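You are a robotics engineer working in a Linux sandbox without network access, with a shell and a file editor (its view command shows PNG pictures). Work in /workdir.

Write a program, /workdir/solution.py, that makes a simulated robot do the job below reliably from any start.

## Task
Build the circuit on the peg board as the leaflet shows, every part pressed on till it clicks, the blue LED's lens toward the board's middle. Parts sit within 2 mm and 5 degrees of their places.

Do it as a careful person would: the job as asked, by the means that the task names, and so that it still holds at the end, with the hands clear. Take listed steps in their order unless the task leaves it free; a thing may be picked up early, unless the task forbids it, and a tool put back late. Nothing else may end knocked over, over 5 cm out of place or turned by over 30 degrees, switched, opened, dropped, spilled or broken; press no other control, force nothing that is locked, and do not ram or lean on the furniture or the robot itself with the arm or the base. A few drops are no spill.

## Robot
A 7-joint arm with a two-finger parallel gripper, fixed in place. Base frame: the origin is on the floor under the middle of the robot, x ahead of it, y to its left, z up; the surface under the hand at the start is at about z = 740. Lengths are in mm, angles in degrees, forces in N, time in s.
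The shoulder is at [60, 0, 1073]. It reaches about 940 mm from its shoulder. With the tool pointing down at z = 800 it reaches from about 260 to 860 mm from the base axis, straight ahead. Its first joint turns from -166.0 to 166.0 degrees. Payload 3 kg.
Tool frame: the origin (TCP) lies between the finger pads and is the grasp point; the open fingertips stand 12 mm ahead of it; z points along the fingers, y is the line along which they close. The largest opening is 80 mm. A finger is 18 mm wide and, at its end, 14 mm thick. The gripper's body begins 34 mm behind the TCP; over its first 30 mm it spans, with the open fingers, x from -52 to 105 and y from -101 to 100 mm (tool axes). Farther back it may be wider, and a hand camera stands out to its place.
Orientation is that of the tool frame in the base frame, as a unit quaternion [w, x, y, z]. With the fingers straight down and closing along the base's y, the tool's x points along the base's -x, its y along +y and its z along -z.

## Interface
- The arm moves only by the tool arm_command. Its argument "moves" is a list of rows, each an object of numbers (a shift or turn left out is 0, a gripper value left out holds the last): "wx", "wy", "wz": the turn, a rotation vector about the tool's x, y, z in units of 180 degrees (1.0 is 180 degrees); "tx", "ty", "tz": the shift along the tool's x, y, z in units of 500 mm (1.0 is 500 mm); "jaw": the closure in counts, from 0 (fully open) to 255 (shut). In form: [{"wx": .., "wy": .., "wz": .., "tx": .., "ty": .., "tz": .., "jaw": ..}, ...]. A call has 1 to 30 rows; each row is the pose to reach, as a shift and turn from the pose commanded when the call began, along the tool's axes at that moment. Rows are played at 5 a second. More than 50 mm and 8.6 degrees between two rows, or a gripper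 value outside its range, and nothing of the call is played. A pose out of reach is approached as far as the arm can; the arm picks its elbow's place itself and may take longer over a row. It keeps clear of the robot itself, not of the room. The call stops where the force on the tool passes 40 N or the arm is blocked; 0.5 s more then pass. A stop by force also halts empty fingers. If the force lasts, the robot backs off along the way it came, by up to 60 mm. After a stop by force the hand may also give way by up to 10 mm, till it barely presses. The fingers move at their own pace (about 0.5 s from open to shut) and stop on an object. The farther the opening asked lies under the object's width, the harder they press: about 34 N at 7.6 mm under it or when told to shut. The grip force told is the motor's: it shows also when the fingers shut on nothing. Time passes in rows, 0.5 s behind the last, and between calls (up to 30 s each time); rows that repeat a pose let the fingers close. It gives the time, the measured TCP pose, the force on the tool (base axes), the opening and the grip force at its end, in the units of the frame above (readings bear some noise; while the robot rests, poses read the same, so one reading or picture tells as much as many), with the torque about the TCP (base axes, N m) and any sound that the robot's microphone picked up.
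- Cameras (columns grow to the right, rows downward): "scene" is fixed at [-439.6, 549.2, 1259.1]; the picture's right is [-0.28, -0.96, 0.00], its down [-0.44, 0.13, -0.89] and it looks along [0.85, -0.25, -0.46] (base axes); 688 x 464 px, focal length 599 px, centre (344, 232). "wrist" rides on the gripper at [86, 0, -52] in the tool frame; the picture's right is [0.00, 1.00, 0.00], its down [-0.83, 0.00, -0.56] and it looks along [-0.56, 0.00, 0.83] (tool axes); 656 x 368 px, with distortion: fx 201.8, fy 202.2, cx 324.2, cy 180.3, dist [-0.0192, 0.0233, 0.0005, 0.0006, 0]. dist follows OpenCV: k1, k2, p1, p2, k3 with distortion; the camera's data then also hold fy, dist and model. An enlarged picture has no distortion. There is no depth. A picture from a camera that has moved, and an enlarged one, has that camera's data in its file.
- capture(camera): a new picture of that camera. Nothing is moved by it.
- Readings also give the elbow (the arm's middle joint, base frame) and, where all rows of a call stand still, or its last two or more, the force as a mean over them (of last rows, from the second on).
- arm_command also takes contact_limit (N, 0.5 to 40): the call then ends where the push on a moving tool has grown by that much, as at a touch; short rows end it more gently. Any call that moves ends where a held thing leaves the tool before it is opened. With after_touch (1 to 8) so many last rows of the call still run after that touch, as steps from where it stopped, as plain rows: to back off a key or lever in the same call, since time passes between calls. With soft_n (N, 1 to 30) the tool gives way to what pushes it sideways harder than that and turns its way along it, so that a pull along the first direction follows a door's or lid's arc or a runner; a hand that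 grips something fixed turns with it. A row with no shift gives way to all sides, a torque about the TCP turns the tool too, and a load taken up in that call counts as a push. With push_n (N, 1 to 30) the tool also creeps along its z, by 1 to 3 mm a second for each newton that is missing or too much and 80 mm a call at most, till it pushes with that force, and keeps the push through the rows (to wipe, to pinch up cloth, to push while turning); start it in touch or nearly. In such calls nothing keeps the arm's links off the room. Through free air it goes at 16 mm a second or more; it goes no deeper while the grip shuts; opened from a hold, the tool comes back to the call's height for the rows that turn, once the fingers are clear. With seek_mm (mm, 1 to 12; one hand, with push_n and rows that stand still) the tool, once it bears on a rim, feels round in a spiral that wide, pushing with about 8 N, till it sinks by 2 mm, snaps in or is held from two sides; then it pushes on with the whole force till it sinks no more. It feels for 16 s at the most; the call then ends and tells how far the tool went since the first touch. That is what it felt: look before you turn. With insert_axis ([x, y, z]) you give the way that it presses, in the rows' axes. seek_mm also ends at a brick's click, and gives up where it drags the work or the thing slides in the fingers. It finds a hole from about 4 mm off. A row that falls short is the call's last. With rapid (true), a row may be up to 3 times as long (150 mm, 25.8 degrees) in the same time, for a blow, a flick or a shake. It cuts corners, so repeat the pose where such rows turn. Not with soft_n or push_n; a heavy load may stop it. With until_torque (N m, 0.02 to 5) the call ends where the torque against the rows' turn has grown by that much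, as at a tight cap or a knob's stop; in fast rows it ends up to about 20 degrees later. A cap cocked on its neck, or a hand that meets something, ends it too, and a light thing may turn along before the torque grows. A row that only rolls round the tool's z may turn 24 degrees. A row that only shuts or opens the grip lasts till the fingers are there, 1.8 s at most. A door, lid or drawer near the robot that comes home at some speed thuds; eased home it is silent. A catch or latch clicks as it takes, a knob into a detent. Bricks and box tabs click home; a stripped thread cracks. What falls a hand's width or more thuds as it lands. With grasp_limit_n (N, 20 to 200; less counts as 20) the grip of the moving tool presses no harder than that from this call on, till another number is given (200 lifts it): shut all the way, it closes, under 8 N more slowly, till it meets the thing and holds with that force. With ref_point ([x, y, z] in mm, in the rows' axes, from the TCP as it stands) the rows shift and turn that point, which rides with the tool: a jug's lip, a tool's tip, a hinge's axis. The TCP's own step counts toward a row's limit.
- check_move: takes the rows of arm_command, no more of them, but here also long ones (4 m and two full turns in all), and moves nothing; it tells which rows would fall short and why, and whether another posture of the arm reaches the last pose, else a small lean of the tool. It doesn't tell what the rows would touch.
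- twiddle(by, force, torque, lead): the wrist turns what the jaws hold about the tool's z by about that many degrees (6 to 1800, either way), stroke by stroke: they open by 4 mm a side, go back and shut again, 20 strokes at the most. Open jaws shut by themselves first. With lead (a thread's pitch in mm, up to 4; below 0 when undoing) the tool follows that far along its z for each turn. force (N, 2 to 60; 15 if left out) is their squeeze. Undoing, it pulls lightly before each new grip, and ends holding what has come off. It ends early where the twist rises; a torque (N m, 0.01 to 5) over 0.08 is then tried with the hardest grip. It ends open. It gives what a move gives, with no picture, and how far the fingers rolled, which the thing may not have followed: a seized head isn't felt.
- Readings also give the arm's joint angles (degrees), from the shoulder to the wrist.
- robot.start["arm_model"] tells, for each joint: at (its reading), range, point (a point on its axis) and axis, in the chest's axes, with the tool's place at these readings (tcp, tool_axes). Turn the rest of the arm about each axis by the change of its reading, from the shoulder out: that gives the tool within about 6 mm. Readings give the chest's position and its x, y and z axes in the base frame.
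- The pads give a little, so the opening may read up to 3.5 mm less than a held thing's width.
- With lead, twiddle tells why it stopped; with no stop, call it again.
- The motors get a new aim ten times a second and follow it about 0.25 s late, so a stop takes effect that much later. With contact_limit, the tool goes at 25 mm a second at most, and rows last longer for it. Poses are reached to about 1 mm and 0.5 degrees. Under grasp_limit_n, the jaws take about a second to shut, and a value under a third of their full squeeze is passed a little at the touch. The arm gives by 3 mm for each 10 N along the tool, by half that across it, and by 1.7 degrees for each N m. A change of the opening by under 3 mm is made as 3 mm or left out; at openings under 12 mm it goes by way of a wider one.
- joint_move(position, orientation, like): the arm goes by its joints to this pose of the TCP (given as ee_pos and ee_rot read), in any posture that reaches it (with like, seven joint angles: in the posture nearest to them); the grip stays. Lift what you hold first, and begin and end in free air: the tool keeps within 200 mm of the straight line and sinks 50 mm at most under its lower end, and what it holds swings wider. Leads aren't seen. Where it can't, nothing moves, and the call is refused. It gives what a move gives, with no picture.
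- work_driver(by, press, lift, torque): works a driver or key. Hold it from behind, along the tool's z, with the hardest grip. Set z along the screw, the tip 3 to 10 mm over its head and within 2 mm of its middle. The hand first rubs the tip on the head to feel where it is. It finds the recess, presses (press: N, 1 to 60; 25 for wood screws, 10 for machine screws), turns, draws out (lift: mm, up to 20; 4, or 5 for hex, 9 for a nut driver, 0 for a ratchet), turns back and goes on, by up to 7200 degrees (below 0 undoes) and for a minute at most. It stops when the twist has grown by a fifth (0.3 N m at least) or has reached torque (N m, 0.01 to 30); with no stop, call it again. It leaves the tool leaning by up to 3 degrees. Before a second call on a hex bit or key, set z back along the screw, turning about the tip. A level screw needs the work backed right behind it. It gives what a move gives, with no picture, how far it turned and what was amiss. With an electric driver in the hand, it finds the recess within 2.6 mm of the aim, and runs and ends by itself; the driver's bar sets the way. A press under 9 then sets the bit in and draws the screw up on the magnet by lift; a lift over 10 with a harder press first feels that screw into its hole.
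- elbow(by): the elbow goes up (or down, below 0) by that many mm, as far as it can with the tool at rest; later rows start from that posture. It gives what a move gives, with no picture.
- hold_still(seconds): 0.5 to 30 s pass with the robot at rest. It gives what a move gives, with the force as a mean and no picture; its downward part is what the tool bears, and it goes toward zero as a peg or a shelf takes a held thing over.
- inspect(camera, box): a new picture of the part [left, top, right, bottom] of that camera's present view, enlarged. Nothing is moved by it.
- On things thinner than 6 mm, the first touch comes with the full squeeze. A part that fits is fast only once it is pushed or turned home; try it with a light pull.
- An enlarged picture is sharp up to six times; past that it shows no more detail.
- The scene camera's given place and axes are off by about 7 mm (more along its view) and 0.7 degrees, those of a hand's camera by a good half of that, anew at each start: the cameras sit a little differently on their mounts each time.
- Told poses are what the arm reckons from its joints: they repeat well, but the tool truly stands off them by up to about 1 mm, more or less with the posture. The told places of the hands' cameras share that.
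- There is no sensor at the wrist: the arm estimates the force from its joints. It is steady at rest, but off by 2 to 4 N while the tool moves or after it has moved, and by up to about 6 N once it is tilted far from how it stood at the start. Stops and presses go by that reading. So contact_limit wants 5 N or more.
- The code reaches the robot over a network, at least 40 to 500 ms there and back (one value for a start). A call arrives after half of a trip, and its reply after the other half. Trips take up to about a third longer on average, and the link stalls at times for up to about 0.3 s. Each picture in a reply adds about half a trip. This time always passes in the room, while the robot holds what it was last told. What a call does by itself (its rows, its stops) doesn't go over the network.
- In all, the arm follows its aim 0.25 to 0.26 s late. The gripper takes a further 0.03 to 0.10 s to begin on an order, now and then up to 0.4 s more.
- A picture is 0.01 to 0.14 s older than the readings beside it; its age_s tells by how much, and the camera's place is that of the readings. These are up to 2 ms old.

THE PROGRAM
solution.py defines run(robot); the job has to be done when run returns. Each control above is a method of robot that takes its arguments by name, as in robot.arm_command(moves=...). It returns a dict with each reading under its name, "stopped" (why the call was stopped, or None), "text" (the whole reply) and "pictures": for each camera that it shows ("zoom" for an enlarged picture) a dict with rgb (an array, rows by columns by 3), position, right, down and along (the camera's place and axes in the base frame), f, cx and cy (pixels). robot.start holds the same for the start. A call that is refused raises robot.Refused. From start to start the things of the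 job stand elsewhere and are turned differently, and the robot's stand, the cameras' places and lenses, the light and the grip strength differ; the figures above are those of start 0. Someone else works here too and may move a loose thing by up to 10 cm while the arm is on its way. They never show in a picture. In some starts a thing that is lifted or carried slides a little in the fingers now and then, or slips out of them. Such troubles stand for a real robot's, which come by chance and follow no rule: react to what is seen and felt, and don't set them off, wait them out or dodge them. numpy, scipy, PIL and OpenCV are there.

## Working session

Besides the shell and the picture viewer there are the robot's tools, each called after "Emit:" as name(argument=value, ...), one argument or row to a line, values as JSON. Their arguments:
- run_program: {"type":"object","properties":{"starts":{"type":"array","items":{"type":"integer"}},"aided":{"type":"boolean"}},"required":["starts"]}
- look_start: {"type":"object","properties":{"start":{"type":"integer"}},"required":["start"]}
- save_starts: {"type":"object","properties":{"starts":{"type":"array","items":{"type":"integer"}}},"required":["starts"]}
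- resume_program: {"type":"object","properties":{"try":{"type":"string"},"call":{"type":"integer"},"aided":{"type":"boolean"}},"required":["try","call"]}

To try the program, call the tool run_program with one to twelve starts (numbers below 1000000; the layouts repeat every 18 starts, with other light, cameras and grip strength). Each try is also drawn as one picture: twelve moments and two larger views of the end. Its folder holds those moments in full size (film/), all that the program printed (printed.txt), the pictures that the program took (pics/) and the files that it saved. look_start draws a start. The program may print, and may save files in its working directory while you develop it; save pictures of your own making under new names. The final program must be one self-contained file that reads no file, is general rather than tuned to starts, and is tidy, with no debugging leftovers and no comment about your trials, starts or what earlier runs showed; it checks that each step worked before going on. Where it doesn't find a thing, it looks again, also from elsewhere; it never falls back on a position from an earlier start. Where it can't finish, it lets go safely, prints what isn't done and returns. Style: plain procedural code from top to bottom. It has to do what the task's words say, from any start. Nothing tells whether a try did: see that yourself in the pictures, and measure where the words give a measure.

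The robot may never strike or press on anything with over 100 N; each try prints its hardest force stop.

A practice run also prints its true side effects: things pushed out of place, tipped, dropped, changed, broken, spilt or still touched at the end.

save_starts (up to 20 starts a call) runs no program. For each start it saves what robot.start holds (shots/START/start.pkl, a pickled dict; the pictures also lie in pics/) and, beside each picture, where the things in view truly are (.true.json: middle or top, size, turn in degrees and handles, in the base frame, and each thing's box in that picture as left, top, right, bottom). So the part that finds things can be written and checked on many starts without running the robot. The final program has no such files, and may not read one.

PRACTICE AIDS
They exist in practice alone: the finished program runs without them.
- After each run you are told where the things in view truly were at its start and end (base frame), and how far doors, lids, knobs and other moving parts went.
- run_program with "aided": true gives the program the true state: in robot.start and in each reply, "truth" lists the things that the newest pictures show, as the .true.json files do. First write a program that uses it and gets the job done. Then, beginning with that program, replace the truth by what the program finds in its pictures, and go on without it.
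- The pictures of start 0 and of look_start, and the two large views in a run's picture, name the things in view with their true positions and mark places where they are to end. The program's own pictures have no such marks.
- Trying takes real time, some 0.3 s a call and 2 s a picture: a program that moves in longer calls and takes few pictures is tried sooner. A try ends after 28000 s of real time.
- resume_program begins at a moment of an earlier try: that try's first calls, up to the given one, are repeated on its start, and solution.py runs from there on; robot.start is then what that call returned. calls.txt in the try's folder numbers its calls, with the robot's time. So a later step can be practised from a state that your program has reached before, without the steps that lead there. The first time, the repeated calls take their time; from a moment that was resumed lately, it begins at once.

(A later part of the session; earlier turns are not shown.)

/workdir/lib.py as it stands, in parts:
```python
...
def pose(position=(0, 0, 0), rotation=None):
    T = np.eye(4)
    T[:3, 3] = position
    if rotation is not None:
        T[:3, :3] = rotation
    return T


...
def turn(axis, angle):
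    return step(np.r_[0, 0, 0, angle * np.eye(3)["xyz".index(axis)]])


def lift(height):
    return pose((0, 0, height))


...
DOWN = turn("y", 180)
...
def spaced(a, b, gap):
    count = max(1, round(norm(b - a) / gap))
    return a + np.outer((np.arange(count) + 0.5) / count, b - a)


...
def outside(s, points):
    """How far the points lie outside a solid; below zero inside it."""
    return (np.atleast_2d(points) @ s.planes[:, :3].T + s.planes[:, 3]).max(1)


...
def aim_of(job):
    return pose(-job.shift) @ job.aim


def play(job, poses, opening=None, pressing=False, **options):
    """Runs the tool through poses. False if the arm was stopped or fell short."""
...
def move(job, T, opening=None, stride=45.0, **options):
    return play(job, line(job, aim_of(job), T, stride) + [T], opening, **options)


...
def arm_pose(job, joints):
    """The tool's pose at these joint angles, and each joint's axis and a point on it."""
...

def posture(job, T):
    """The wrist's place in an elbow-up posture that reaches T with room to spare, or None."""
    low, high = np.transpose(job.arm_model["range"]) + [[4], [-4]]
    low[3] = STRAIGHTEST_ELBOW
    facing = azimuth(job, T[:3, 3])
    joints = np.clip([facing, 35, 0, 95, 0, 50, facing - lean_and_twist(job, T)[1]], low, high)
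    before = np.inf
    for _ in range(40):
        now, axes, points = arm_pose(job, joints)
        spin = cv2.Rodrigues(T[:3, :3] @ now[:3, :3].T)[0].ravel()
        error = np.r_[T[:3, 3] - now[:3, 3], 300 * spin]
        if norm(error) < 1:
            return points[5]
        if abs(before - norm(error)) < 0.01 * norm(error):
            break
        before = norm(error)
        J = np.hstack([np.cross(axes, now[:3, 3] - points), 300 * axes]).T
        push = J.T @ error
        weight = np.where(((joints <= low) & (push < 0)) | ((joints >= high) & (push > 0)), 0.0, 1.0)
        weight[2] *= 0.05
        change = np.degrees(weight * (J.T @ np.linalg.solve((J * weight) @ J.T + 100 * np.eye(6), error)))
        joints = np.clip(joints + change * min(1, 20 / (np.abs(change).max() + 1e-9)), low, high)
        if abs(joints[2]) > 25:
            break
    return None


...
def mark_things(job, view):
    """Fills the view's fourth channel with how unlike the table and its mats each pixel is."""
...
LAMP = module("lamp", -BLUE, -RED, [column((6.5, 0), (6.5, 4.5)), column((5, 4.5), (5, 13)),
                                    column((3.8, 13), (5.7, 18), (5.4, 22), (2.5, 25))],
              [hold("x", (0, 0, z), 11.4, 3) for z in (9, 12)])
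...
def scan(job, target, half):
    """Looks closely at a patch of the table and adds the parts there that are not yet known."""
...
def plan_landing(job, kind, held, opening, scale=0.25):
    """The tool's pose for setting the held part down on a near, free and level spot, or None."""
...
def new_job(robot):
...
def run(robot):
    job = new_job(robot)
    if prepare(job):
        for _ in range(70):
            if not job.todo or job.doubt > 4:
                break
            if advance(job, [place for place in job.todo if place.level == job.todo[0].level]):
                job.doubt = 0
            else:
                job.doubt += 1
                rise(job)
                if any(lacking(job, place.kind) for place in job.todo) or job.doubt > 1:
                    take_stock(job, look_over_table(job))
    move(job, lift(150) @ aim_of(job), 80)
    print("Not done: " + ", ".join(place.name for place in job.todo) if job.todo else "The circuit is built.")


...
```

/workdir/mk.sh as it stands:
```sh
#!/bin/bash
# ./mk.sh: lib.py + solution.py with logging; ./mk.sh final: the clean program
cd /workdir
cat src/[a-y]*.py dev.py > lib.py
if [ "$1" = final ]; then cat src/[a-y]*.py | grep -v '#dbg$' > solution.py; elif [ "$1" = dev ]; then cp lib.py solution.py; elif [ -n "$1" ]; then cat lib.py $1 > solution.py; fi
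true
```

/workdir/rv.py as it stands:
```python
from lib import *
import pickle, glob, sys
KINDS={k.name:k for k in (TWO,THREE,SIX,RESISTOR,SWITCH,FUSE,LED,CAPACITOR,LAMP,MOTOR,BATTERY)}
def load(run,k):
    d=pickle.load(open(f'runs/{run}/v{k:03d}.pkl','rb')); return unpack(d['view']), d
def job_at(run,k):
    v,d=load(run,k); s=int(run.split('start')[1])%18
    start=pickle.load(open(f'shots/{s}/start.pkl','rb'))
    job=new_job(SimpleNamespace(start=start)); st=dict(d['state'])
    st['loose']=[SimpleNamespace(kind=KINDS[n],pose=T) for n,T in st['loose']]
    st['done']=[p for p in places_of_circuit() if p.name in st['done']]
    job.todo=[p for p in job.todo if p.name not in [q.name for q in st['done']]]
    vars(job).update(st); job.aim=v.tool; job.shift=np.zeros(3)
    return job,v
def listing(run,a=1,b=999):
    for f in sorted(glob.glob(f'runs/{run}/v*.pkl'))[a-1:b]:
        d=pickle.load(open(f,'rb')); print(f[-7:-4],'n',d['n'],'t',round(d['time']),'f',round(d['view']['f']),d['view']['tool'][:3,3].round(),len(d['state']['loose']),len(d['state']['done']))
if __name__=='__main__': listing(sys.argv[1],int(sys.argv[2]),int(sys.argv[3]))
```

```bash
cd /workdir && grep -n "forearm" -B6 -A8 runs/015_start9/log.txt | cut -c1-240; python - <<'E'
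import pickle,numpy as np
np.set_printoptions(precision=1,suppress=True,linewidth=200)
s=pickle.load(open('shots/9/start.pkl','rb'))
for k,v in s['arm_model'].items(): print(k,np.array(v))
print(s['chest position'])
E
grep -h "landing\|== transfer" runs/01[35]*/log.txt | grep -A1 "lamp\|motor" | cut -c1-150
```

```text
178-952 board 0.71 [ 0.29  0.2   0.06  0.01  0.02 -0.01]
179-958 stock 4 of 4 clutter 0 lacking {}
180-959 == transfer lamp T7-V7 [535. 261. 758.] tilt 104 [1. 0. 0.] [ 0.  0. 12.] 20.4 cost 13.2 lean 27
181-963 hover 0.79 [0.22 0.27 0.19]
182-973 gripped 13.8 41.5 [-10.78  -0.    11.35]
183-976 landing [528.26 247.99 754.82] tilt 21 lean 56
184:981 travel stopped in row 14: the arm was blocked (forearm on something [522.73 246.87 801.05] for [525.64 250.22 782.09] from [547.78 249.67 821.96] 0 [ 15.73   4.43 -10.58   0.4    0.52   0.8 ]
185:981 set down False stopped in row 14: the arm was blocked (forearm on 13.8
186-995 board 0.71 [ 0.09  0.26 -0.01  0.01  0.01 -0.06]
187-1001 stock 4 of 4 clutter 0 lacking {}
188-1001 == direct lamp T7-V7 [523. 247. 754.] 0.0 31.2
189-1004 hover 0.99 [-0.21 -0.33 -0.01]
190-1008 gripped 21.1 42.2 [-0.28 -0.    7.3 ]
191-1015 board 0.93 [-0.59 -0.31  0.28  0.05  0.01  0.02]
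192-1019 board 0.9 [-0.1   0.08  0.28  0.02  0.01  0.01]
193-1020   in hand 0.99 [ 0.09 -0.09  1.19] [0.36 0.   0.12]
at [  7.2  -7.    0.5 139.4   0.1  47.6   7.5]
range [[-164.  164.]
 [ -99.   99.]
 [-164.  164.]
 [   6.  174.]
 [-164.  164.]
 [ -33.  179.]
 [-209.  119.]]
point [[ 60.    0.    0. ]
 [ 60.    0.    0. ]
 [ 21.8  -4.8 313.6]
 [102.9   6.1 323.7]
 [439.1  51.2 125.6]
 [439.1  51.2 125.6]
 [526.3  62.8  18.6]]
axis [[ 0.   0.   1. ]
 [-0.1  1.   0. ]
 [-0.1 -0.   1. ]
 [-0.1  1.  -0. ]
 [ 0.7  0.1 -0.7]
 [-0.1  1.  -0. ]
 [-0.  -0.  -1. ]]
slides [False False False False False False False]
tcp [526.2  62.8 -81.4]
tool_axes [[-1. -0.  0.]
 [-0.  1. -0.]
 [-0. -0. -1.]]
[0.1, -0.0, 1073.1]
1091 == transfer lamp T7-V7 [652.44 244.2  758.19] tilt 105 [1. 0. 0.] [ 0.  0. 12.] 20.4 cost 12.5 lean 27
1112 landing [578.22 100.43 755.11] tilt 21 lean 57
1182 == transfer motor P9-R9 [776.76 167.4  757.41] tilt 107 [1. 0. 0.] [ 0.  0. 17.] 28.8 cost 29.3 lean 0
1199 landing [775.68 -23.2  757.32] tilt 107 lean 0
1212 == transfer motor P9-R9 [776.15 -23.26 751.81] tilt 94 [1. 0. 0.] [ 0.  0. 17.] 28.8 cost 11.9 lean 10
1232 == transfer motor P9-R9 [775.8  -22.76 752.44] tilt 94 [1. 0. 0.] [ 0.  0. 17.] 28.8 cost 12.1 lean 10
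1256 == transfer motor P9-R9 [776.21 -22.98 752.21] tilt 94 [1. 0. 0.] [ 0.  0. 17.] 28.8 cost 12.1 lean 10
1275 landing [775.68 -23.2  749.2 ] tilt 21 lean 63
1288 == transfer motor P9-R9 [775.33 -22.53 748.47] tilt 21 [1. 0. 0.] [ 0.  0. 12.] 28.8 cost 3.1 lean 0
1303 landing [775.68 -23.2  748.07] tilt 0 lean 21
--
1128 == transfer motor P9-R9 [727.48 187.93 758.06] tilt 91 [1. 0. 0.] [ 0.  0. 17.] 28.8 cost 7.4 lean 27
1148 landing [647.13  53.35 753.88] tilt 3 lean 61
1167 == transfer motor P9-R9 [644.57  55.12 754.58] tilt 21 [1. 0. 0.] [ 0.  0. 12.] 28.8 cost 3.1 lean 0
1183 landing [647.13  53.35 753.66] tilt 0 lean 21
--
742 == transfer lamp T7-V7 [ 597. -171.  757.] tilt 107 [1. 0. 0.] [ 0.  0. 12.] 20.4 cost 15.8 lean 44
765 == transfer lamp T7-V7 [ 597. -170.  758.] tilt 105 [1. 0. 0.] [0. 0. 9.] 20.4 cost 14.5 lean 44
789 == transfer lamp T7-V7 [ 597. -170.  758.] tilt 105 [1. 0. 0.] [ 0.  0. 12.] 20.4 cost 15.3 lean 44
812 == transfer lamp T7-V7 [ 597. -170.  758.] tilt 105 [1. 0. 0.] [0. 0. 9.] 20.4 cost 16.2 lean 44
836 == transfer lamp T7-V7 [ 597. -170.  758.] tilt 105 [1. 0. 0.] [0. 0. 9.] 20.4 cost 15.5 lean 44
403 landing [458.85 288.06 748.61] tilt 0 lean 0
--
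716 == transfer motor P9-R9 [765. 215. 759.] tilt 92 [1. 0. 0.] [ 0.  0. 17.] 28.8 cost 6.8 lean 34
733 landing [599.53 261.81 754.61] tilt 0 lean 58
--
716 == transfer lamp T7-V7 [607. 391. 756.] tilt 116 [1. 0. 0.] [ 0.  0. 12.] 20.4 cost 31.7 lean 0
727 landing [616.41 281.33 761.89] tilt 116 lean 0
736 == transfer lamp T7-V7 [616. 278. 758.] tilt 104 [1. 0. 0.] [ 0.  0. 12.] 20.4 cost 10.4 lean 34
764 == transfer lamp T7-V7 [616. 278. 758.] tilt 104 [1. 0. 0.] [ 0.  0. 12.] 20.4 cost 12.5 lean 34
792 == transfer lamp T7-V7 [616. 278. 758.] tilt 104 [1. 0. 0.] [0. 0. 9.] 20.4 cost 13.1 lean 34
822 == transfer lamp T7-V7 [616. 278. 757.] tilt 104 [1. 0. 0.] [ 0.  0. 12.] 20.4 cost 12.0 lean 34
848 == transfer lamp T7-V7 [616. 278. 758.] tilt 104 [1. 0. 0.] [ 0.  0. 12.] 20.4 cost 12.5 lean 34
629 == transfer resistor T9-V9 [440. 188. 752.] tilt 5 [0. 1. 0.] [-13.    0.   -2.1] 31.2 cost 2.9 lean 2
--
684 == transfer lamp T7-V7 [644. 383. 756.] tilt 116 [1. 0. 0.] [ 0.  0. 12.] 20.4 cost 31.8 lean 0
697 landing [625.56 291.11 761.78] tilt 116 lean 0
708 == transfer lamp T7-V7 [624. 287. 758.] tilt 104 [1. 0. 0.] [0. 0. 9.] 20.4 cost 12.7 lean 50
732 == transfer lamp T7-V7 [624. 287. 758.] tilt 104 [1. 0. 0.] [0. 0. 9.] 20.4 cost 13.0 lean 50
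753 == transfer lamp T7-V7 [625. 287. 758.] tilt 104 [1. 0. 0.] [ 0.  0. 12.] 20.4 cost 13.3 lean 50
777 == transfer lamp T7-V7 [625. 286. 758.] tilt 104 [1. 0. 0.] [0. 0. 9.] 20.4 cost 12.9 lean 50
801 == transfer lamp T7-V7 [625. 286. 758.] tilt 104 [1. 0. 0.] [ 0.  0. 12.] 20.4 cost 13.8 lean 50
817 landing [625.56 291.11 756.23] tilt 15 lean 39
868 == transfer motor P9-R9 [770. 224. 759.] tilt 92 [1. 0. 0.] [ 0.  0. 17.] 28.8 cost 28.1 lean 11
882 landing [625.56 291.11 764.04] tilt 92 lean 11
894 == transfer motor P9-R9 [623. 287. 759.] tilt 90 [1. 0. 0.] [ 0.  0. 17.] 28.8 cost 7.2 lean 50
904 landing [625.56 291.11 754.9 ] tilt 0 lean 40
--
859 == transfer lamp T7-V7 [631. 392. 756.] tilt 115 [1. 0. 0.] [ 0.  0. 12.] 20.4 cost 31.9 lean 9
874 landing [537.02 261.38 761.23] tilt 115 lean 9
885 == transfer lamp T7-V7 [534. 261. 758.] tilt 104 [1. 0. 0.] [ 0.  0. 12.] 20.4 cost 11.8 lean 34
910 == transfer lamp T7-V7 [534. 261. 758.] tilt 104 [1. 0. 0.] [ 0.  0. 12.] 20.4 cost 11.8 lean 34
934 == transfer lamp T7-V7 [534. 261. 757.] tilt 104 [1. 0. 0.] [ 0.  0. 12.] 20.4 cost 12.5 lean 34
959 == transfer lamp T7-V7 [535. 261. 758.] tilt 104 [1. 0. 0.] [ 0.  0. 12.] 20.4 cost 13.2 lean 27
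976 landing [528.26 247.99 754.82] tilt 21 lean 56
1038 == transfer motor P9-R9 [738. 273. 758.] tilt 108 [1. 0. 0.] [ 0.  0. 12.] 28.8 cost 29.5 lean 1
1056 landing [559.66 208.32 763.36] tilt 108 lean 1
1082 == transfer motor P9-R9 [765. 252. 755.] tilt 100 [1. 0. 0.] [ 0.  0. 17.] 28.8 cost 28.9 lean 3
1102 landing [559.66 208.32 760.58] tilt 100 lean 3
1112 == transfer motor P9-R9 [558. 207. 760.] tilt 92 [1. 0. 0.] [ 0.  0. 17.] 28.8 cost 6.9 lean 34
1131 landing [546.27 217.08 754.08] tilt 0 lean 58
```

```bash
cd /workdir && python rv.py 015_start9 100 400 | awk '{print}' | grep -n "" | sed -n '20,50p' | cut -c1-70; ls runs/015_start9/film
```

```text
20:119 n 2 t 920 f 205 [365. 521. 822.] 4 15
21:120 n 2 t 923 f 205 [365. 521. 788.] 4 15
22:121 n 2 t 923 f 984 [365. 521. 788.] 4 15
23:122 n 2 t 948 f 725 [644. 382. 787.] 3 16
24:123 n 2 t 976 f 422 [609. 232. 836.] 3 16
25:124 n 2 t 978 f 420 [551. 336. 836.] 3 16
26:125 n 2 t 986 f 820 [544. 251. 792.] 3 16
27:126 n 2 t 997 f 205 [ 305.  375. 1138.] 3 16
28:127 n 2 t 1000 f 205 [  93.  525. 1069.] 3 16
29:128 n 2 t 1006 f 205 [ 525.  239. 1069.] 3 16
30:129 n 2 t 1009 f 478 [610. 234. 831.] 3 16
31:130 n 2 t 1013 f 471 [557. 334. 831.] 3 16
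32:131 n 2 t 1021 f 824 [545. 252. 792.] 3 16
33:132 n 2 t 1033 f 205 [ 305.  375. 1138.] 3 16
34:133 n 2 t 1037 f 205 [  93.  525. 1069.] 3 16
35:134 n 2 t 1042 f 205 [ 527.  239. 1069.] 3 16
36:135 n 2 t 1046 f 478 [611. 232. 831.] 3 16
37:136 n 2 t 1049 f 475 [557. 334. 831.] 3 16
38:137 n 2 t 1056 f 819 [545. 252. 791.] 3 16
39:138 n 2 t 1066 f 205 [ 304.  375. 1138.] 3 16
40:139 n 2 t 1069 f 205 [  91.  523. 1067.] 3 16
41:140 n 2 t 1074 f 205 [ 525.  240. 1069.] 3 16
42:141 n 2 t 1077 f 475 [610. 232. 831.] 3 16
43:142 n 2 t 1080 f 472 [556. 334. 831.] 3 16
44:143 n 2 t 1087 f 841 [546. 251. 791.] 3 16
45:144 n 2 t 1120 f 205 [ 305.  374. 1138.] 3 16
46:145 n 2 t 1124 f 205 [  91.  523. 1069.] 3 16
47:146 n 2 t 1128 f 205 [ 527.  238. 1069.] 3 16
48:147 n 2 t 1132 f 461 [598. 219. 832.] 3 16
49:148 n 2 t 1134 f 458 [544. 321. 831.] 3 16
50:149 n 2 t 1138 f 610 [523. 247. 789.] 3 16
00_0s.png
01_59s.png
02_103s.png
03_164s.png
04_232s.png
05_366s.png
06_504s.png
07_726s.png
08_851s.png
09_1055s.png
10_1238s.png
11_1485s.png
```

```bash
cd /workdir && cat > t21.py <<'E'
from rv import *
import lib,inspect
src=inspect.getsource(posture).replace('return points[5]','return points,joints,axes')
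exec(src.replace('def posture','def posture2'))
job,v=job_at('015_start9',144)
j0,_=job_at('015_start9',143)
jl,_=job_at('015_start9',142)
vv,_=load('015_start9',142); V=[load('015_start9',141)[0],vv]
for w in V: mark_things(jl,w)
lib.look_from_two_sides=lambda *a: V
lib.scan(jl,np.array([535,261,750.]),np.array([60.,60]))
L=[p for p in jl.loose if p.kind is LAMP]; print(L[0].pose)
T=j0.aim; tool=lift(-28)@T; print('tool',tool)
held=inv(tool)@L[0].pose; jl.loose=[p for p in jl.loose if p is not L[0]]; jl.aim=lift(60)@tool
P=plan_landing(jl,LAMP,held,20); print(P)
for Q in (lift(31)@P,lift(12)@P):
    pts,j,ax=posture2(jl,Q); print(j); print(pts)
    seg=spaced(pts[3],pts[4],10); print('leaflet',outside(jl.leaflet,seg).min(), 'low',seg[:,2].min()-jl.table)
print(jl.leaflet.corners)
E
python t21.py
```

```text
[[  0.64   0.18   0.75 534.51]
 [  0.77  -0.15  -0.62 260.66]
 [ -0.     0.97  -0.24 757.67]
 [  0.     0.     0.     1.  ]]
tool [[  0.68  -0.64  -0.35 546.13]
 [ -0.57  -0.77   0.29 250.77]
 [ -0.45   0.    -0.89 763.05]
 [  0.     0.     0.     1.  ]]
[[  0.43  -0.64   0.64 525.45]
 [ -0.36  -0.77  -0.53 250.07]
 [  0.83  -0.    -0.56 770.61]
 [  0.     0.     0.     1.  ]]
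[ 45.25  30.32  -3.88 127.15 -81.93  54.12 -27.47]
[[  60.1     0.   1073.1 ]
 [  60.1     0.   1073.1 ]
 [ 172.36  113.28 1345.85]
 [ 226.36  159.78 1304.37]
 [ 400.19  301.    981.66]
 [ 400.19  301.    981.66]
 [ 461.2   303.32  857.32]]
leaflet 360.2688507870656 low 245.82979144081366
[ 45.44  33.2   -4.11 125.84 -82.81  53.63 -25.62]
[[  60.1     0.   1073.1 ]
 [  60.1     0.   1073.1 ]
 [ 181.47  123.3  1337.47]
 [ 234.    168.19 1292.49]
 [ 402.24  302.4   963.87]
 [ 402.24  302.4   963.87]
 [ 460.99  303.33  838.43]]
leaflet 349.17207354947664 low 228.12057923609552
[[ 590.61  497.52  741.19]
 [ 708.58  590.24 1000.97]
 [ 441.43  919.47 1004.78]
 [ 323.46  826.75  745.  ]
 [ 591.02  497.85  739.96]
 [ 795.97  661.9   739.96]
 [ 530.1   992.18  739.96]
 [ 325.15  828.14  739.96]]
```

```bash
cd /workdir && awk '$2>1085 && $2<1122' runs/015_start9/calls.txt; cat > solution.py <<'E'
def run(robot):
    print(robot.start["text"])
    robot.capture(camera="scene")
E
```

```text
615 1086.9 s arm_command
616 1087.4 s inspect
617 1089.3 s arm_command
618 1090.7 s arm_command
619 1092.0 s arm_command
620 1093.4 s arm_command
621 1095.2 s arm_command
622 1096.6 s arm_command
623 1098.0 s arm_command
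624 1099.3 s arm_command
625 1100.7 s arm_command
626 1102.5 s arm_command
627 1104.1 s arm_command
628 1105.7 s arm_command
629 1110.2 s arm_command
630 1111.9 s arm_command
631 1113.3 s arm_command
632 1114.7 s arm_command
633 1120.5 s arm_command
634 1121.0 s inspect
```

Emit:
resume_program(
  try="015_start9",
  call=629,
)

```text
start 9: the program ran to its end; ended at 1111 s after 1 calls; force stops 0; side effects: cb lamp is still touched; picture: runs/016_start9/film.png
truly, at the start (base frame, mm): peg board middle [350.0, 442.0, 750.0], turned -132.0 degrees; battery block middle [201.0, 830.0, 755.0], turned 146.0 degrees; six-stud link middle [226.0, 669.0, 751.0], turned 150.0 degrees; six-stud link middle [138.0, 668.0, 751.0], turned -45.0 degrees; three-stud link middle [71.0, 675.0, 751.0], turned -47.0 degrees; three-stud link middle [210.0, 568.0, 748.0], turned -86.0 degrees; three-stud link middle [18.0, 621.0, 751.0], turned -136.0 degrees; two-stud link middle [126.0, 518.0, 751.0], turned 64.0 degrees; two-stud link middle [325.0, 689.0, 748.0], turned -116.0 degrees; two-stud link middle [82.0, 542.0, 751.0], turned -49.0 degrees; two-stud link middle [279.0, 712.0, 751.0], turned -160.0 degrees; slide switch module middle [604.0, 209.0, 751.0], turned -44.0 degrees; fuse module middle [500.0, 163.0, 751.0], turned -45.0 degrees; resistor module middle [402.0, 223.0, 749.0], turned 15.0 degrees; resistor module middle [566.0, 172.0, 751.0], turned -41.0 degrees; resistor module middle [519.0, 249.0, 751.0], turned 42.0 degrees
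truly, at the end (base frame, mm): peg board middle [349.0, 442.0, 750.0], turned -132.0 degrees; battery block middle [410.0, 509.0, 768.0], turned -42.0 degrees; six-stud link middle [249.0, 457.0, 762.0], turned -132.0 degrees; six-stud link middle [374.0, 344.0, 762.0], turned -132.0 degrees; three-stud link middle [340.0, 432.0, 762.0], turned -43.0 degrees; three-stud link middle [264.0, 349.0, 762.0], turned -42.0 degrees; three-stud link middle [302.0, 390.0, 762.0], turned 138.0 degrees; two-stud link middle [427.0, 466.0, 770.0], turned 137.0 degrees; two-stud link middle [365.0, 522.0, 770.0], turned -42.0 degrees; two-stud link middle [448.0, 447.0, 762.0], turned -42.0 degrees; two-stud link middle [344.0, 541.0, 762.0], turned 138.0 degrees; slide switch module middle [440.0, 417.0, 770.0], turned -133.0 degrees; fuse module middle [315.0, 530.0, 770.0], turned -132.0 degrees; resistor module middle [381.0, 394.0, 770.0], turned -42.0 degrees; resistor module middle [343.0, 353.0, 770.0], turned -42.0 degrees; resistor module middle [223.0, 386.0, 770.0], turned -42.0 degrees
time: 1110.2
ee_pos: [522.1, 247.0, 800.0]
ee_rot: [0.158, 0.824, -0.308, 0.448]
ft_force: [4.1, 1.3, -0.4]
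mean force: [3.29, 2.57, -6.39]
torque: [-0.13, 0.36, -0.47]
opening: 13.8
gripper_force: 41.9
joint angles: [-62.5, -82.4, 117.5, 132.3, 39.8, 22.4, -103.4]
elbow: [-21.9, 316.0, 1077.0]
joints allow a turn about the tool's z of: [230.0, -180.0]
the forearm leant on something, up to 43 N
chest position: [0.1, -0.0, 1073.1]
chest axes: [[1.0, 0.0, 0.0], [0.0, 1.0, 0.0], [0.0, 0.0, 1.0]]
stops so far: 1
stopped in row 14: the arm was blocked (forearm on something outside); the commanded pose is now the measured one
```

```bash
cd /workdir && ls runs/016_start9 runs/016_start9/pics runs/016_start9/film
```

```text
runs/016_start9:
calls.txt
film
film.png
pics
printed.txt
solution.py

runs/016_start9/film:
00_0s.png
01_45s.png
02_88s.png
03_130s.png
04_184s.png
05_260s.png
06_406s.png
07_560s.png
08_726s.png
09_851s.png
10_997s.png
11_1111s.png

runs/016_start9/pics:
687_scene.json
687_scene.png
```

View /workdir/runs/016_start9/film.png

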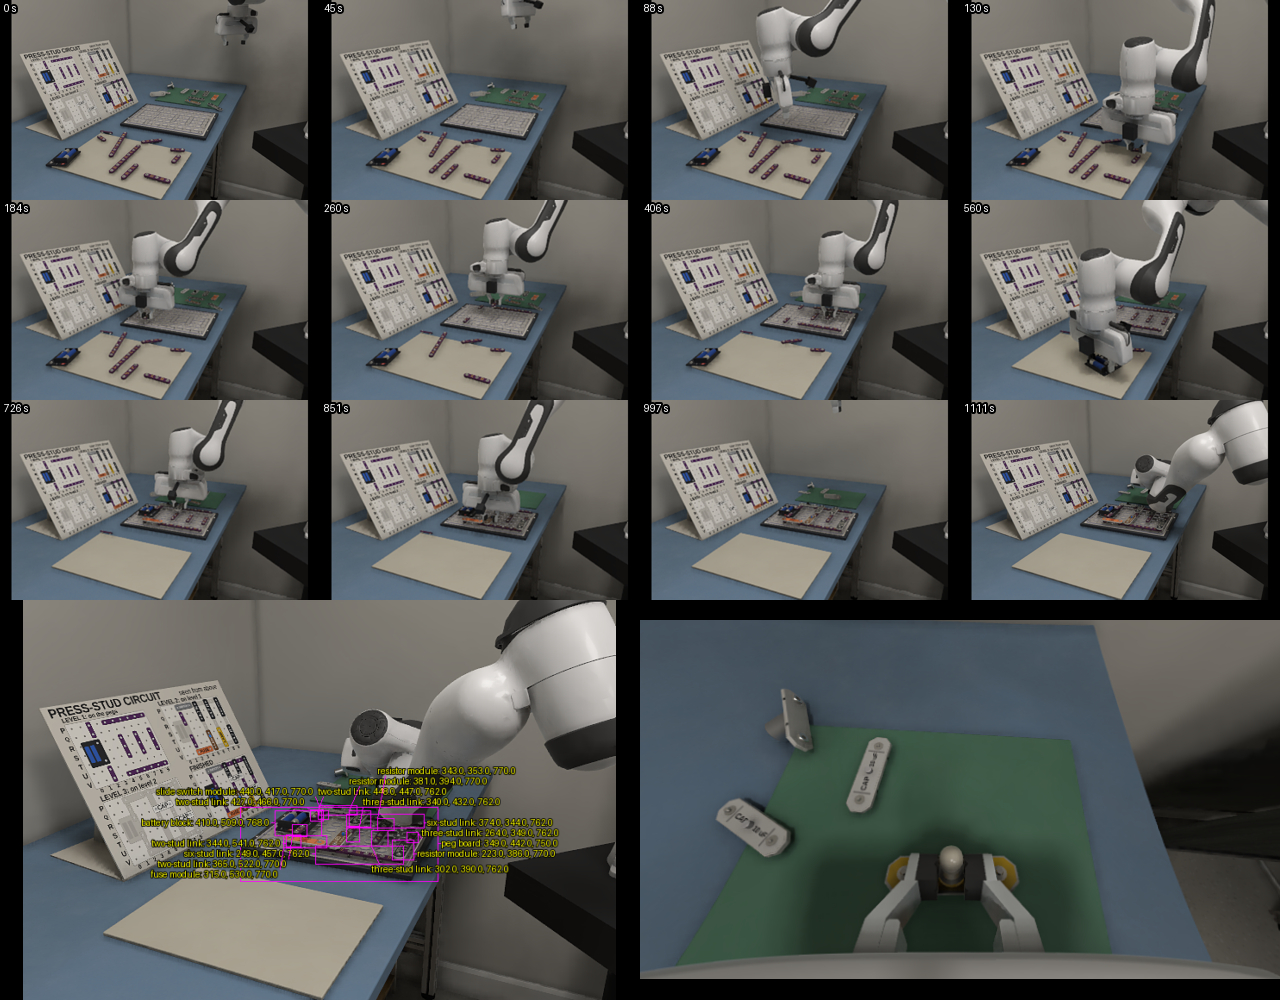

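```bash
cd /workdir && cat > exp4.py <<'E'

def run(robot):
    job = new_job(robot)
    def show(tag):
        j = job.reading["joint angles"]; T, ax, pts = arm_pose(job, j)
        print(tag, np.array(j), "elbow", job.reading["elbow"], "wrist", pts[5].round(), "tcp", np.array(job.reading["ee_pos"]), job.reading["stopped"], job.reading["time"])
    show("start")
    T = aim_of(job)
    move(job, lift(100) @ T); show("up")
    for k in range(2):
        job.reading = robot.elbow(by=300); print(job.reading["text"]); show("elbow")
    play(job, [aim_of(job)] * 3); show("still")
    move(job, T); show("down")
    move(job, lift(-15) @ T); show("down")
    move(job, lift(100) @ T); show("up")
    V = pose((525, 250, 900)) @ turn("z", 25) @ DOWN
    move(job, V); show("vertical")
    job.reading = robot.elbow(by=300); show("elbow")
    for tw in (60, 120, 180, -60, -120):
        for lean in (0, 20, 40, 58, 0, -34, 0):
            move(job, pose((525, 250, 900)) @ turn("z", 25 + tw) @ DOWN @ turn("y", lean)); show(f"tw {tw} lean {lean}")
E
python - <<'E'
import re
s=open('/workdir/exp4.py').read()
s=s.replace("    job = new_job(robot)\n","    import pickle\n    for k,v in pickle.loads(%r).items(): robot.start.setdefault(k,v)\n    job = new_job(robot)\n" % __import__('pickle').dumps({'arm_model':__import__('pickle').load(open('/workdir/shots/9/start.pkl','rb'))['arm_model']}))
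open('/workdir/exp4.py','w').write(s)
E
./mk.sh exp4.py
```

```text
(no output)
```

Emit:
resume_program(
  try="015_start9",
  call=629,
)

```text
start 9: the program ran to its end; ended at 1211 s after 46 calls; force stops 0; side effects: cb lamp is still touched; picture: runs/017_start9/film.png
truly, at the start (base frame, mm): peg board middle [350.0, 442.0, 750.0], turned -132.0 degrees; battery block middle [201.0, 830.0, 755.0], turned 146.0 degrees; six-stud link middle [226.0, 669.0, 751.0], turned 150.0 degrees; six-stud link middle [138.0, 668.0, 751.0], turned -45.0 degrees; three-stud link middle [71.0, 675.0, 751.0], turned -47.0 degrees; three-stud link middle [210.0, 568.0, 748.0], turned -86.0 degrees; three-stud link middle [18.0, 621.0, 751.0], turned -136.0 degrees; two-stud link middle [126.0, 518.0, 751.0], turned 64.0 degrees; two-stud link middle [325.0, 689.0, 748.0], turned -116.0 degrees; two-stud link middle [82.0, 542.0, 751.0], turned -49.0 degrees; two-stud link middle [279.0, 712.0, 751.0], turned -160.0 degrees; slide switch module middle [604.0, 209.0, 751.0], turned -44.0 degrees; fuse module middle [500.0, 163.0, 751.0], turned -45.0 degrees; resistor module middle [402.0, 223.0, 749.0], turned 15.0 degrees; resistor module middle [566.0, 172.0, 751.0], turned -41.0 degrees; resistor module middle [519.0, 249.0, 751.0], turned 42.0 degrees
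truly, at the end (base frame, mm): peg board middle [349.0, 442.0, 750.0], turned -132.0 degrees; battery block middle [410.0, 509.0, 768.0], turned -42.0 degrees; six-stud link middle [249.0, 457.0, 762.0], turned -132.0 degrees; six-stud link middle [374.0, 344.0, 762.0], turned -132.0 degrees; three-stud link middle [340.0, 432.0, 762.0], turned -43.0 degrees; three-stud link middle [264.0, 349.0, 762.0], turned -42.0 degrees; three-stud link middle [302.0, 390.0, 762.0], turned 138.0 degrees; two-stud link middle [427.0, 466.0, 770.0], turned 137.0 degrees; two-stud link middle [365.0, 522.0, 770.0], turned -42.0 degrees; two-stud link middle [448.0, 447.0, 762.0], turned -42.0 degrees; two-stud link middle [344.0, 541.0, 762.0], turned 138.0 degrees; slide switch module middle [440.0, 417.0, 770.0], turned -133.0 degrees; fuse module middle [315.0, 530.0, 770.0], turned -132.0 degrees; resistor module middle [381.0, 394.0, 770.0], turned -42.0 degrees; resistor module middle [343.0, 353.0, 770.0], turned -42.0 degrees; resistor module middle [223.0, 386.0, 770.0], turned -42.0 degrees
124.0, 1358.9] wrist [ 439.  226. 1106.] tcp [524.9 249.4 899.3] None 1170.9
tw 180 lean -34 [-117.3  -36.3  139.3  101.1   20.2   86.2 -192.3] elbow [217.2, 185.9, 1291.1] wrist [ 556.  286. 1120.] tcp [525.3 249.4 899.8] None 1173.1
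tw 180 lean 0 [-105.1  -16.8  133.8  131.4   20.    38.3 -191.1] elbow [155.0, 126.0, 1359.0] wrist [ 439.  227. 1107.] tcp [524.6 249.3 899.7] None 1175.3
tw -60 lean 0 [-76.7 -47.9 101.8 127.3  59.   58.1  24.3] elbow [81.8, 258.0, 1272.1] wrist [ 438.  265. 1107.] tcp [525.6 249.1 899.7] None 1183.4
tw -60 lean 20 [-91.9 -42.  108.6 119.6  58.4  74.9  20.9] elbow [146.1, 228.2, 1290.0] wrist [ 501.  226. 1123.] tcp [525.1 249.7 900.4] None 1185.2
tw -60 lean 40 [-109.3  -42.9  118.4  109.9   60.4   93.8   18.1] elbow [208.9, 205.9, 1278.1] wrist [ 565.  187. 1113.] tcp [525.6 249.3 900.1] None 1187.0
tw -60 lean 58 [-123.8  -47.8  127.2  100.4   63.9  111.2   17.4] elbow [263.0, 186.1, 1248.0] wrist [ 617.  152. 1081.] tcp [525.3 249.8 899.6] None 1188.8
tw -60 lean 0 [-76.9 -47.2 102.1 127.3  58.4  57.7  25.1] elbow [83.0, 255.0, 1274.9] wrist [ 438.  264. 1107.] tcp [525.2 250.1 900.1] None 1191.6
tw -60 lean -34 [-61.4 -66.4 102.5 135.3  59.4  34.8  37.2] elbow [-11.0, 298.9, 1183.2] wrist [ 351.  305. 1032.] tcp [525.  249.8 900.1] None 1193.8
tw -60 lean 0 [-76.9 -47.1 102.2 127.3  58.3  57.4  25. ] elbow [83.0, 255.2, 1274.9] wrist [ 438.  265. 1107.] tcp [525.1 250.2 899.7] None 1196.0
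tw -120 lean 0 [-75.1 -55.9  98.4 126.6  65.6  64.1  81.2] elbow [70.0, 279.8, 1240.1] wrist [ 439.  269. 1106.] tcp [525.4 249.8 899.5] None 1198.7
tw -120 lean 20 [-78.5 -45.  100.  131.9  80.3  61.5  67.1] elbow [92.9, 245.1, 1286.1] wrist [ 441.  218. 1107.] tcp [525.6 250.  900.3] None 1200.5
tw -120 lean 40 [-86.8 -36.2 104.6 135.4  94.4  66.2  50.9] elbow [129.0, 207.1, 1316.0] wrist [ 449.  165. 1093.] tcp [525.5 249.5 899.3] None 1202.3
tw -120 lean 58 [-98.5 -33.  111.5 137.2 104.5  78.2  39.1] elbow [165.1, 184.1, 1321.1] wrist [ 457.  116. 1068.] tcp [525.  249.8 900.2] None 1204.1
tw -120 lean 0 [-75.3 -54.4  98.9 126.8  64.3  63.   82.1] elbow [72.2, 276.0, 1247.1] wrist [ 439.  268. 1106.] tcp [525.3 249.4 899.7] None 1206.9
tw -120 lean -34 [-76.2 -70.6  99.7 112.6  40.5  76.7  99.1] elbow [67.2, 312.9, 1165.0] wrist [ 448.  360. 1080.] tcp [525.5 249.2 900.1] None 1209.1
tw -120 lean 0 [-75.4 -54.   99.1 126.7  64.2  62.8  81.9] elbow [73.0, 275.0, 1248.1] wrist [ 439.  268. 1107.] tcp [525.8 249.4 899.9] None 1211.2
```

```bash
cd /workdir && head -60 runs/017_start9/printed.txt | cut -c1-200
```

```text
start [ -62.5  -82.4  117.5  132.3   39.8   22.4 -103.4] elbow [-21.9, 316.0, 1077.0] wrist [326. 300. 896.] tcp [522.1 247.  800. ] stopped in row 14: the arm was blocked (forearm on something outsid
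up [ -56.9  -76.4  105.8  137.4   35.6   27.2 -109.8] elbow [-44.0, 304.9, 1125.0] wrist [324. 306. 987.] tcp [522.2 247.2 899.9] None 1111.9
time: 1115.3
ee_pos: [522.3, 246.9, 900.4]
ee_rot: [0.157, 0.824, -0.308, 0.448]
ft_force: [2.0, 0.5, 2.8]
torque: [-0.19, 0.23, -0.23]
opening: 13.8
gripper_force: 41.9
joint angles: [-104.9, -18.4, 145.7, 133.4, -70.2, 49.6, -39.1]
elbow: [147.2, 147.1, 1351.0]
out of reach, approached as far as the arm can: row 1
chest position: [0.1, -0.0, 1073.1]
chest axes: [[1.0, 0.0, 0.0], [0.0, 1.0, 0.0], [0.0, 0.0, 1.0]]
stops so far: 1
elbow [-104.9  -18.4  145.7  133.4  -70.2   49.6  -39.1] elbow [147.2, 147.1, 1351.0] wrist [ 381.  290. 1070.] tcp [522.3 246.9 900.4] None 1115.3
time: 1116.6
ee_pos: [522.0, 247.0, 900.0]
ee_rot: [0.158, 0.824, -0.308, 0.448]
ft_force: [2.0, 0.6, 2.7]
torque: [-0.2, 0.23, -0.23]
opening: 13.8
gripper_force: 41.4
joint angles: [-104.8, -18.5, 145.6, 133.4, -70.2, 49.5, -39.2]
elbow: [147.2, 147.1, 1351.0]
out of reach, approached as far as the arm can: row 1
chest position: [0.1, -0.0, 1073.1]
chest axes: [[1.0, 0.0, 0.0], [0.0, 1.0, 0.0], [0.0, 0.0, 1.0]]
stops so far: 1
elbow [-104.8  -18.5  145.6  133.4  -70.2   49.5  -39.2] elbow [147.2, 147.1, 1351.0] wrist [ 381.  290. 1070.] tcp [522. 247. 900.] None 1116.6
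still [-104.8  -18.5  145.6  133.4  -70.2   49.5  -39.2] elbow [147.2, 147.1, 1351.0] wrist [ 381.  290. 1070.] tcp [522. 247. 900.] None 1118.2
down [-101.3  -37.4  141.9  129.   -67.4   37.8  -30.4] elbow [158.0, 228.9, 1285.1] wrist [392. 295. 976.] tcp [522.  246.8 799.5] None 1120.0
down [-102.9  -39.4  143.7  127.8  -68.2   37.6  -28.8] elbow [164.0, 234.8, 1275.0] wrist [393. 297. 962.] tcp [521.9 247.3 784.8] None 1121.4
up [-98.4 -20.2 138.9 133.6 -68.1  47.3 -40.1] elbow [138.0, 156.9, 1348.1] wrist [ 380.  290. 1069.] tcp [522.6 246.7 900.1] None 1123.2
vertical [-112.3  -15.2  141.   131.1   15.2   38.1   -7.7] elbow [163.0, 113.9, 1361.0] wrist [ 442.  224. 1108.] tcp [525.3 250.1 900. ] None 1129.7
elbow [-112.2  -15.2  141.   131.1   15.2   38.1   -7.7] elbow [163.0, 113.9, 1361.0] wrist [ 442.  225. 1108.] tcp [525.3 250.1 900.1] None 1131.0
tw 60 lean 0 [-111.5  -15.2  140.3  131.2   15.7   38.1  -67.6] elbow [162.1, 115.0, 1361.2] wrist [ 441.  225. 1108.] tcp [524.8 250.4 900.5] None 1133.8
tw 60 lean 20 [-102.8  -23.5  134.1  122.5    0.7   52.9  -53.4] elbow [157.1, 161.0, 1340.0] wrist [ 455.  278. 1112.] tcp [525.1 250.3 900.4] None 1135.6
tw 60 lean 40 [-100.6  -34.4  134.   111.3   -6.8   70.2  -48. ] elbow [160.2, 211.0, 1301.1] wrist [ 469.  343. 1098.] tcp [524.9 250.1 900.8] None 1137.4
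tw 60 lean 58 [-100.1  -45.4  134.8  101.   -11.9   84.9  -46.5] elbow [164.2, 252.0, 1253.1] wrist [ 474.  399. 1062.] tcp [524.8 250.6 900.6] None 1139.2
tw 60 lean 0 [-110.3  -15.4  139.1  131.3   16.4   37.9  -67.9] elbow [161.0, 115.9, 1360.9] wrist [ 440.  225. 1108.] tcp [525.1 249.9 900.3] None 1142.0
tw 60 lean -34 [-116.7  -13.5  140.3  135.5   72.7   39.5 -120.2] elbow [168.0, 98.0, 1364.9] wrist [ 443.  177. 1096.] tcp [525.2 250.2 900. ] None 1144.1
tw 60 lean 0 [-98.  -19.6 126.7 130.9  25.1  39.6 -74.4] elbow [147.0, 141.9, 1354.1] wrist [ 438.  232. 1107.] tcp [525.1 249.9 900.2] None 1146.3
tw 120 lean 0 [-107.1  -16.4  135.9  131.1   18.1   38.5 -129.2] elbow [158.0, 123.1, 1360.0] wrist [ 440.  227. 1107.] tcp [525.1 250.3 900.4] None 1149.1
tw 120 lean 20 [ -89.6  -19.4  122.1  137.2   -5.6   25.4 -105.2] elbow [128.8, 146.8, 1356.2] wrist [ 401.  235. 1087.] tcp [524.6 251.1 900. ] None 1150.9
tw 120 lean 40 [-71.3 -36.2 107.8 140.3 -15.1  18.3 -87.6] elbow [67.9, 220.9, 1312.9] wrist [ 368.  252. 1062.] tcp [525.  250.  900.3] None 1152.7
tw 120 lean 58 [-62.8 -56.  105.  140.8 -16.2  16.8 -75.7] elbow [5.9, 280.1, 1232.0] wrist [ 342.  274. 1029.] tcp [525.1 250.1 900.6] None 1154.5
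tw 120 lean 0 [-110.   -15.7  138.7  131.1   17.1   38.3 -128.6] elbow [161.0, 117.9, 1359.7] wrist [ 441.  225. 1107.] tcp [524.9 250.5 899.9] None 1157.3
tw 120 lean -34 [-124.9  -26.8  141.6  114.4   44.    75.4 -152.4] elbow [216.8, 135.0, 1326.0] wrist [ 544.  188. 1116.] tcp [525.1 250.8 900.8] None 1159.5
tw 120 lean 0 [-100.5  -18.6  129.3  130.7   22.8   39.8 -132.6] elbow [150.0, 136.0, 1356.1] wrist [ 440.  232. 1108.] tcp [524.8 250.1 900.8] None 1161.7
tw 180 lean 0 [-111.7  -15.3  140.4  131.1   15.7   38.1 -187.5] elbow [162.2, 115.1, 1361.1] wrist [ 442.  225. 1108.] tcp [525.4 250.5 900.2] None 1164.5
tw 180 lean 20 [-112.8  -11.6  145.4  143.6   25.5    7.9 -195.5] elbow [153.1, 101.9, 1368.9] wrist [ 379.  207. 1065.] tcp [525.2 250.2 899.8] None 1166.2
tw 180 lean 40 [-127.   -11.6  163.4  145.4   40.3   -4.4 -208.2] elbow [164.1, 98.1, 1367.2] wrist [ 358.  220. 1048.] tcp [525.5 250.7 900.8] None 1167.6
tw 180 lean 58 [-125.2  -11.4  161.8  145.7   39.6   -4.8 -207.5] elbow [162.1, 99.1, 1367.0] wrist [ 356.  220. 1048.] tcp [524.5 251.8 902.7] None 1168.8
tw 180 lean 0 [-106.   -16.7  134.7  131.4   19.2   38.1 -190.3] elbow [157.1, 124.0, 1358.9] wrist [ 439.  226. 1106.] tcp [524.9 249.4 899.3] None 1170.9
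tw 180 lean -34 [-117.3  -36.3  139.3  101.1   20.2   86.2 -192.3] elbow [217.2, 185.9, 1291.1] wrist [ 556.  286. 1120.] tcp [525.3 249.4 899.8] None 1173.1
tw 180 lean 0 [-105.1  -16.8  133.8  131.4   20.    38.3 -191.1] elbow [155.0, 126.0, 1359.0] wrist [ 439.  227. 1107.] tcp [524.6 249.3 899.7] None 1175.3
tw -60 lean 0 [-76.7 -47.9 101.8 127.3  59.   58.1  24.3] elbow [81.8, 258.0, 1272.1] wrist [ 438.  265. 1107.] tcp [525.6 249.1 899.7] None 1183.4
tw -60 lean 20 [-91.9 -42.  108.6 119.6  58.4  74.9  20.9] elbow [146.1, 228.2, 1290.0] wrist [ 501.  226. 1123.] tcp [525.1 249.7 900.4] None 1185.2
tw -60 lean 40 [-109.3  -42.9  118.4  109.9   60.4   93.8   18.1] elbow [208.9, 205.9, 1278.1] wrist [ 565.  187. 1113.] tcp [525.6 249.3 900.1] None 1187.0
```

```bash
cd /workdir && cat > exp5.py <<'E'

def run(robot):
    job = new_job(robot)
    def show(tag):
        j = job.reading["joint angles"]; T, ax, pts = arm_pose(job, j)
        nom = posture(job, aim_of(job))
        print(tag, np.array(j).round(), "elbow", round(job.reading["elbow"][2]), "wrist", round(pts[5][2]), "nominal", None if nom is None else round(nom[2]), job.reading["stopped"])
    show("start")
    def P(az, r, z, tw=0, lean=0): return turn("z", az) @ pose((60 + r, 0, z)) @ turn("z", tw) @ DOWN @ turn("y", lean)
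    for k in range(2):
        for az, r, z, tw in ((45, 480, 1140, 0), (80, 480, 1070, 0), (25, 480, 1070, 0), (20, 600, 830, 0), (20, 430, 830, 90), (50, 450, 830, -90), (80, 430, 830, 170), (50, 400, 830, 0), (10, 380, 830, -100), (60, 380, 830, 100)):
            move(job, P(az, r, z, tw)); show(f"az {az} r {r} z {z} tw {tw}")
    for r in (450, 650):
      for tw in (0, 60, 120, 180, -60, -120):
        for lean in (0, 58, -34):
            move(job, P(25, r, 860, tw, lean)); show(f"r {r} tw {tw} lean {lean}")
E
./mk.sh exp5.py
```

```text
(no output)
```

Emit:
run_program(
  starts=[9],
)

```text
start 9: the program ran to its end; ended at 239 s after 64 calls; force stops 0; side effects: none; picture: runs/018_start9/film.png
truly, at the start (base frame, mm): peg board middle [350.0, 442.0, 750.0], turned -132.0 degrees; battery block middle [201.0, 830.0, 755.0], turned 146.0 degrees; six-stud link middle [226.0, 669.0, 751.0], turned 150.0 degrees; six-stud link middle [138.0, 668.0, 751.0], turned -45.0 degrees; three-stud link middle [71.0, 675.0, 751.0], turned -47.0 degrees; three-stud link middle [210.0, 568.0, 748.0], turned -86.0 degrees; three-stud link middle [18.0, 621.0, 751.0], turned -136.0 degrees; two-stud link middle [126.0, 518.0, 751.0], turned 64.0 degrees; two-stud link middle [325.0, 689.0, 748.0], turned -116.0 degrees; two-stud link middle [82.0, 542.0, 751.0], turned -49.0 degrees; two-stud link middle [279.0, 712.0, 751.0], turned -160.0 degrees; slide switch module middle [604.0, 209.0, 751.0], turned -44.0 degrees; fuse module middle [500.0, 163.0, 751.0], turned -45.0 degrees; resistor module middle [402.0, 223.0, 749.0], turned 15.0 degrees; resistor module middle [566.0, 172.0, 751.0], turned -41.0 degrees; resistor module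 middle [519.0, 249.0, 751.0], turned 42.0 degrees
truly, at the end (base frame, mm): peg board middle [350.0, 442.0, 750.0], turned -132.0 degrees; battery block middle [201.0, 830.0, 755.0], turned 146.0 degrees; six-stud link middle [226.0, 669.0, 751.0], turned 150.0 degrees; six-stud link middle [138.0, 668.0, 751.0], turned -45.0 degrees; three-stud link middle [71.0, 675.0, 751.0], turned -47.0 degrees; three-stud link middle [210.0, 568.0, 748.0], turned -86.0 degrees; three-stud link middle [18.0, 621.0, 751.0], turned -136.0 degrees; two-stud link middle [126.0, 518.0, 751.0], turned 64.0 degrees; two-stud link middle [325.0, 689.0, 748.0], turned -116.0 degrees; two-stud link middle [82.0, 542.0, 751.0], turned -49.0 degrees; two-stud link middle [279.0, 712.0, 751.0], turned -160.0 degrees; slide switch module middle [604.0, 209.0, 751.0], turned -44.0 degrees; fuse module middle [500.0, 163.0, 751.0], turned -45.0 degrees; resistor module middle [402.0, 223.0, 749.0], turned 15.0 degrees; resistor module middle [566.0, 172.0, 751.0], turned -41.0 degrees; resistor module middle [519.0, 249.0, 751.0], turned 42.0 degrees
 measured one
r 450 tw 180 lean -34 [ -38.   61.   74.  116.  -46.   91. -141.] elbow 1206 wrist 1070 nominal 1081 None
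r 450 tw -60 lean 0 [-22.  12.  47. 145. -19.  28.  77.] elbow 1371 wrist 1067 nominal 1067 None
r 450 tw -60 lean 58 [-40.  45.  55. 121.   8.  70.  48.] elbow 1261 wrist 1020 nominal 1038 None
r 450 tw -60 lean -34 [116.  38. -71. 152.  12.  11.  74.] elbow 1304 wrist 1018 nominal None None
r 450 tw -120 lean 0 [ 98.  21. -65. 144.  37.  32.  97.] elbow 1356 wrist 1067 nominal None None
r 450 tw -120 lean 58 [ 61.  17. -48. 147. 100.  65.  27.] elbow 1358 wrist 1037 nominal None None
r 450 tw -120 lean -34 [108.  51. -71. 129.  26.  60. 111.] elbow 1249 wrist 1050 nominal None None
r 650 tw 0 lean 0 [ 55.  39. -32. 102.  26.  47. -14.] elbow 1275 wrist 1067 nominal 1067 None
r 650 tw 0 lean 58 [ 35.  71. -24.  36.  21. 114.  -4.] elbow 1102 wrist 1077 nominal 1077 None
r 650 tw 0 lean -34 [ 34.  33.   1. 119.  53.  -8. -45.] elbow 1294 wrist 996 nominal 983 None
r 650 tw 60 lean 0 [ 47.  36. -22. 102.  18.  46. -69.] elbow 1282 wrist 1067 nominal 1067 None
r 650 tw 60 lean 58 [ 57.  70. -35.  54. -11. 100. -52.] elbow 1118 wrist 1015 nominal 1026 None
r 650 tw 60 lean -34 [  23.   32.    1.  110.   57.   35. -109.] elbow 1299 wrist 1048 nominal 1047 None
r 650 tw 120 lean 0 [  38.   35.  -12.  102.   10.   45. -124.] elbow 1287 wrist 1068 nominal 1067 None
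r 650 tw 120 lean 58 [ 88.  57. -58. 113. -31.  25. -68.] elbow 1210 wrist 999 nominal 1023 None
r 650 tw 120 lean -34 [  20.   46.    0.   82.   28.   76. -137.] elbow 1236 wrist 1069 nominal 1068 None
r 650 tw 180 lean 0 [  28.   34.   -1.  102.    0.   44. -178.] elbow 1289 wrist 1068 nominal 1067 None
r 650 tw 180 lean 58 [ -34.   56.   60.  118. -155.   34.  -67.] elbow 1215 wrist 999 nominal None None
r 650 tw 180 lean -34 [   4.   70.   50.   52.  -38.  107. -162.] elbow 1130 wrist 1078 nominal 1081 None
r 650 tw -60 lean 0 [ 12.  35.  17. 102. -14.  45.  71.] elbow 1285 wrist 1068 nominal 1067 None
r 650 tw -60 lean 58 [-4. 65. 32. 62. 16. 94. 52.] elbow 1143 wrist 1016 nominal 1025 None
r 650 tw -60 lean -34 [ 37.  32.  -6. 109. -52.  37. 110.] elbow 1296 wrist 1048 nominal 1049 None
r 650 tw -120 lean 0 [ 39.  35. -13. 103.  11.  44. 116.] elbow 1287 wrist 1067 nominal 1067 None
r 650 tw -120 lean 58 [ -3.  37.  24. 111.  76.  40.  46.] elbow 1281 wrist 1023 nominal None None
r 650 tw -120 lean -34 [ 69.  60. -50.  79.  14.  77. 119.] elbow 1183 wrist 1055 nominal None None
```

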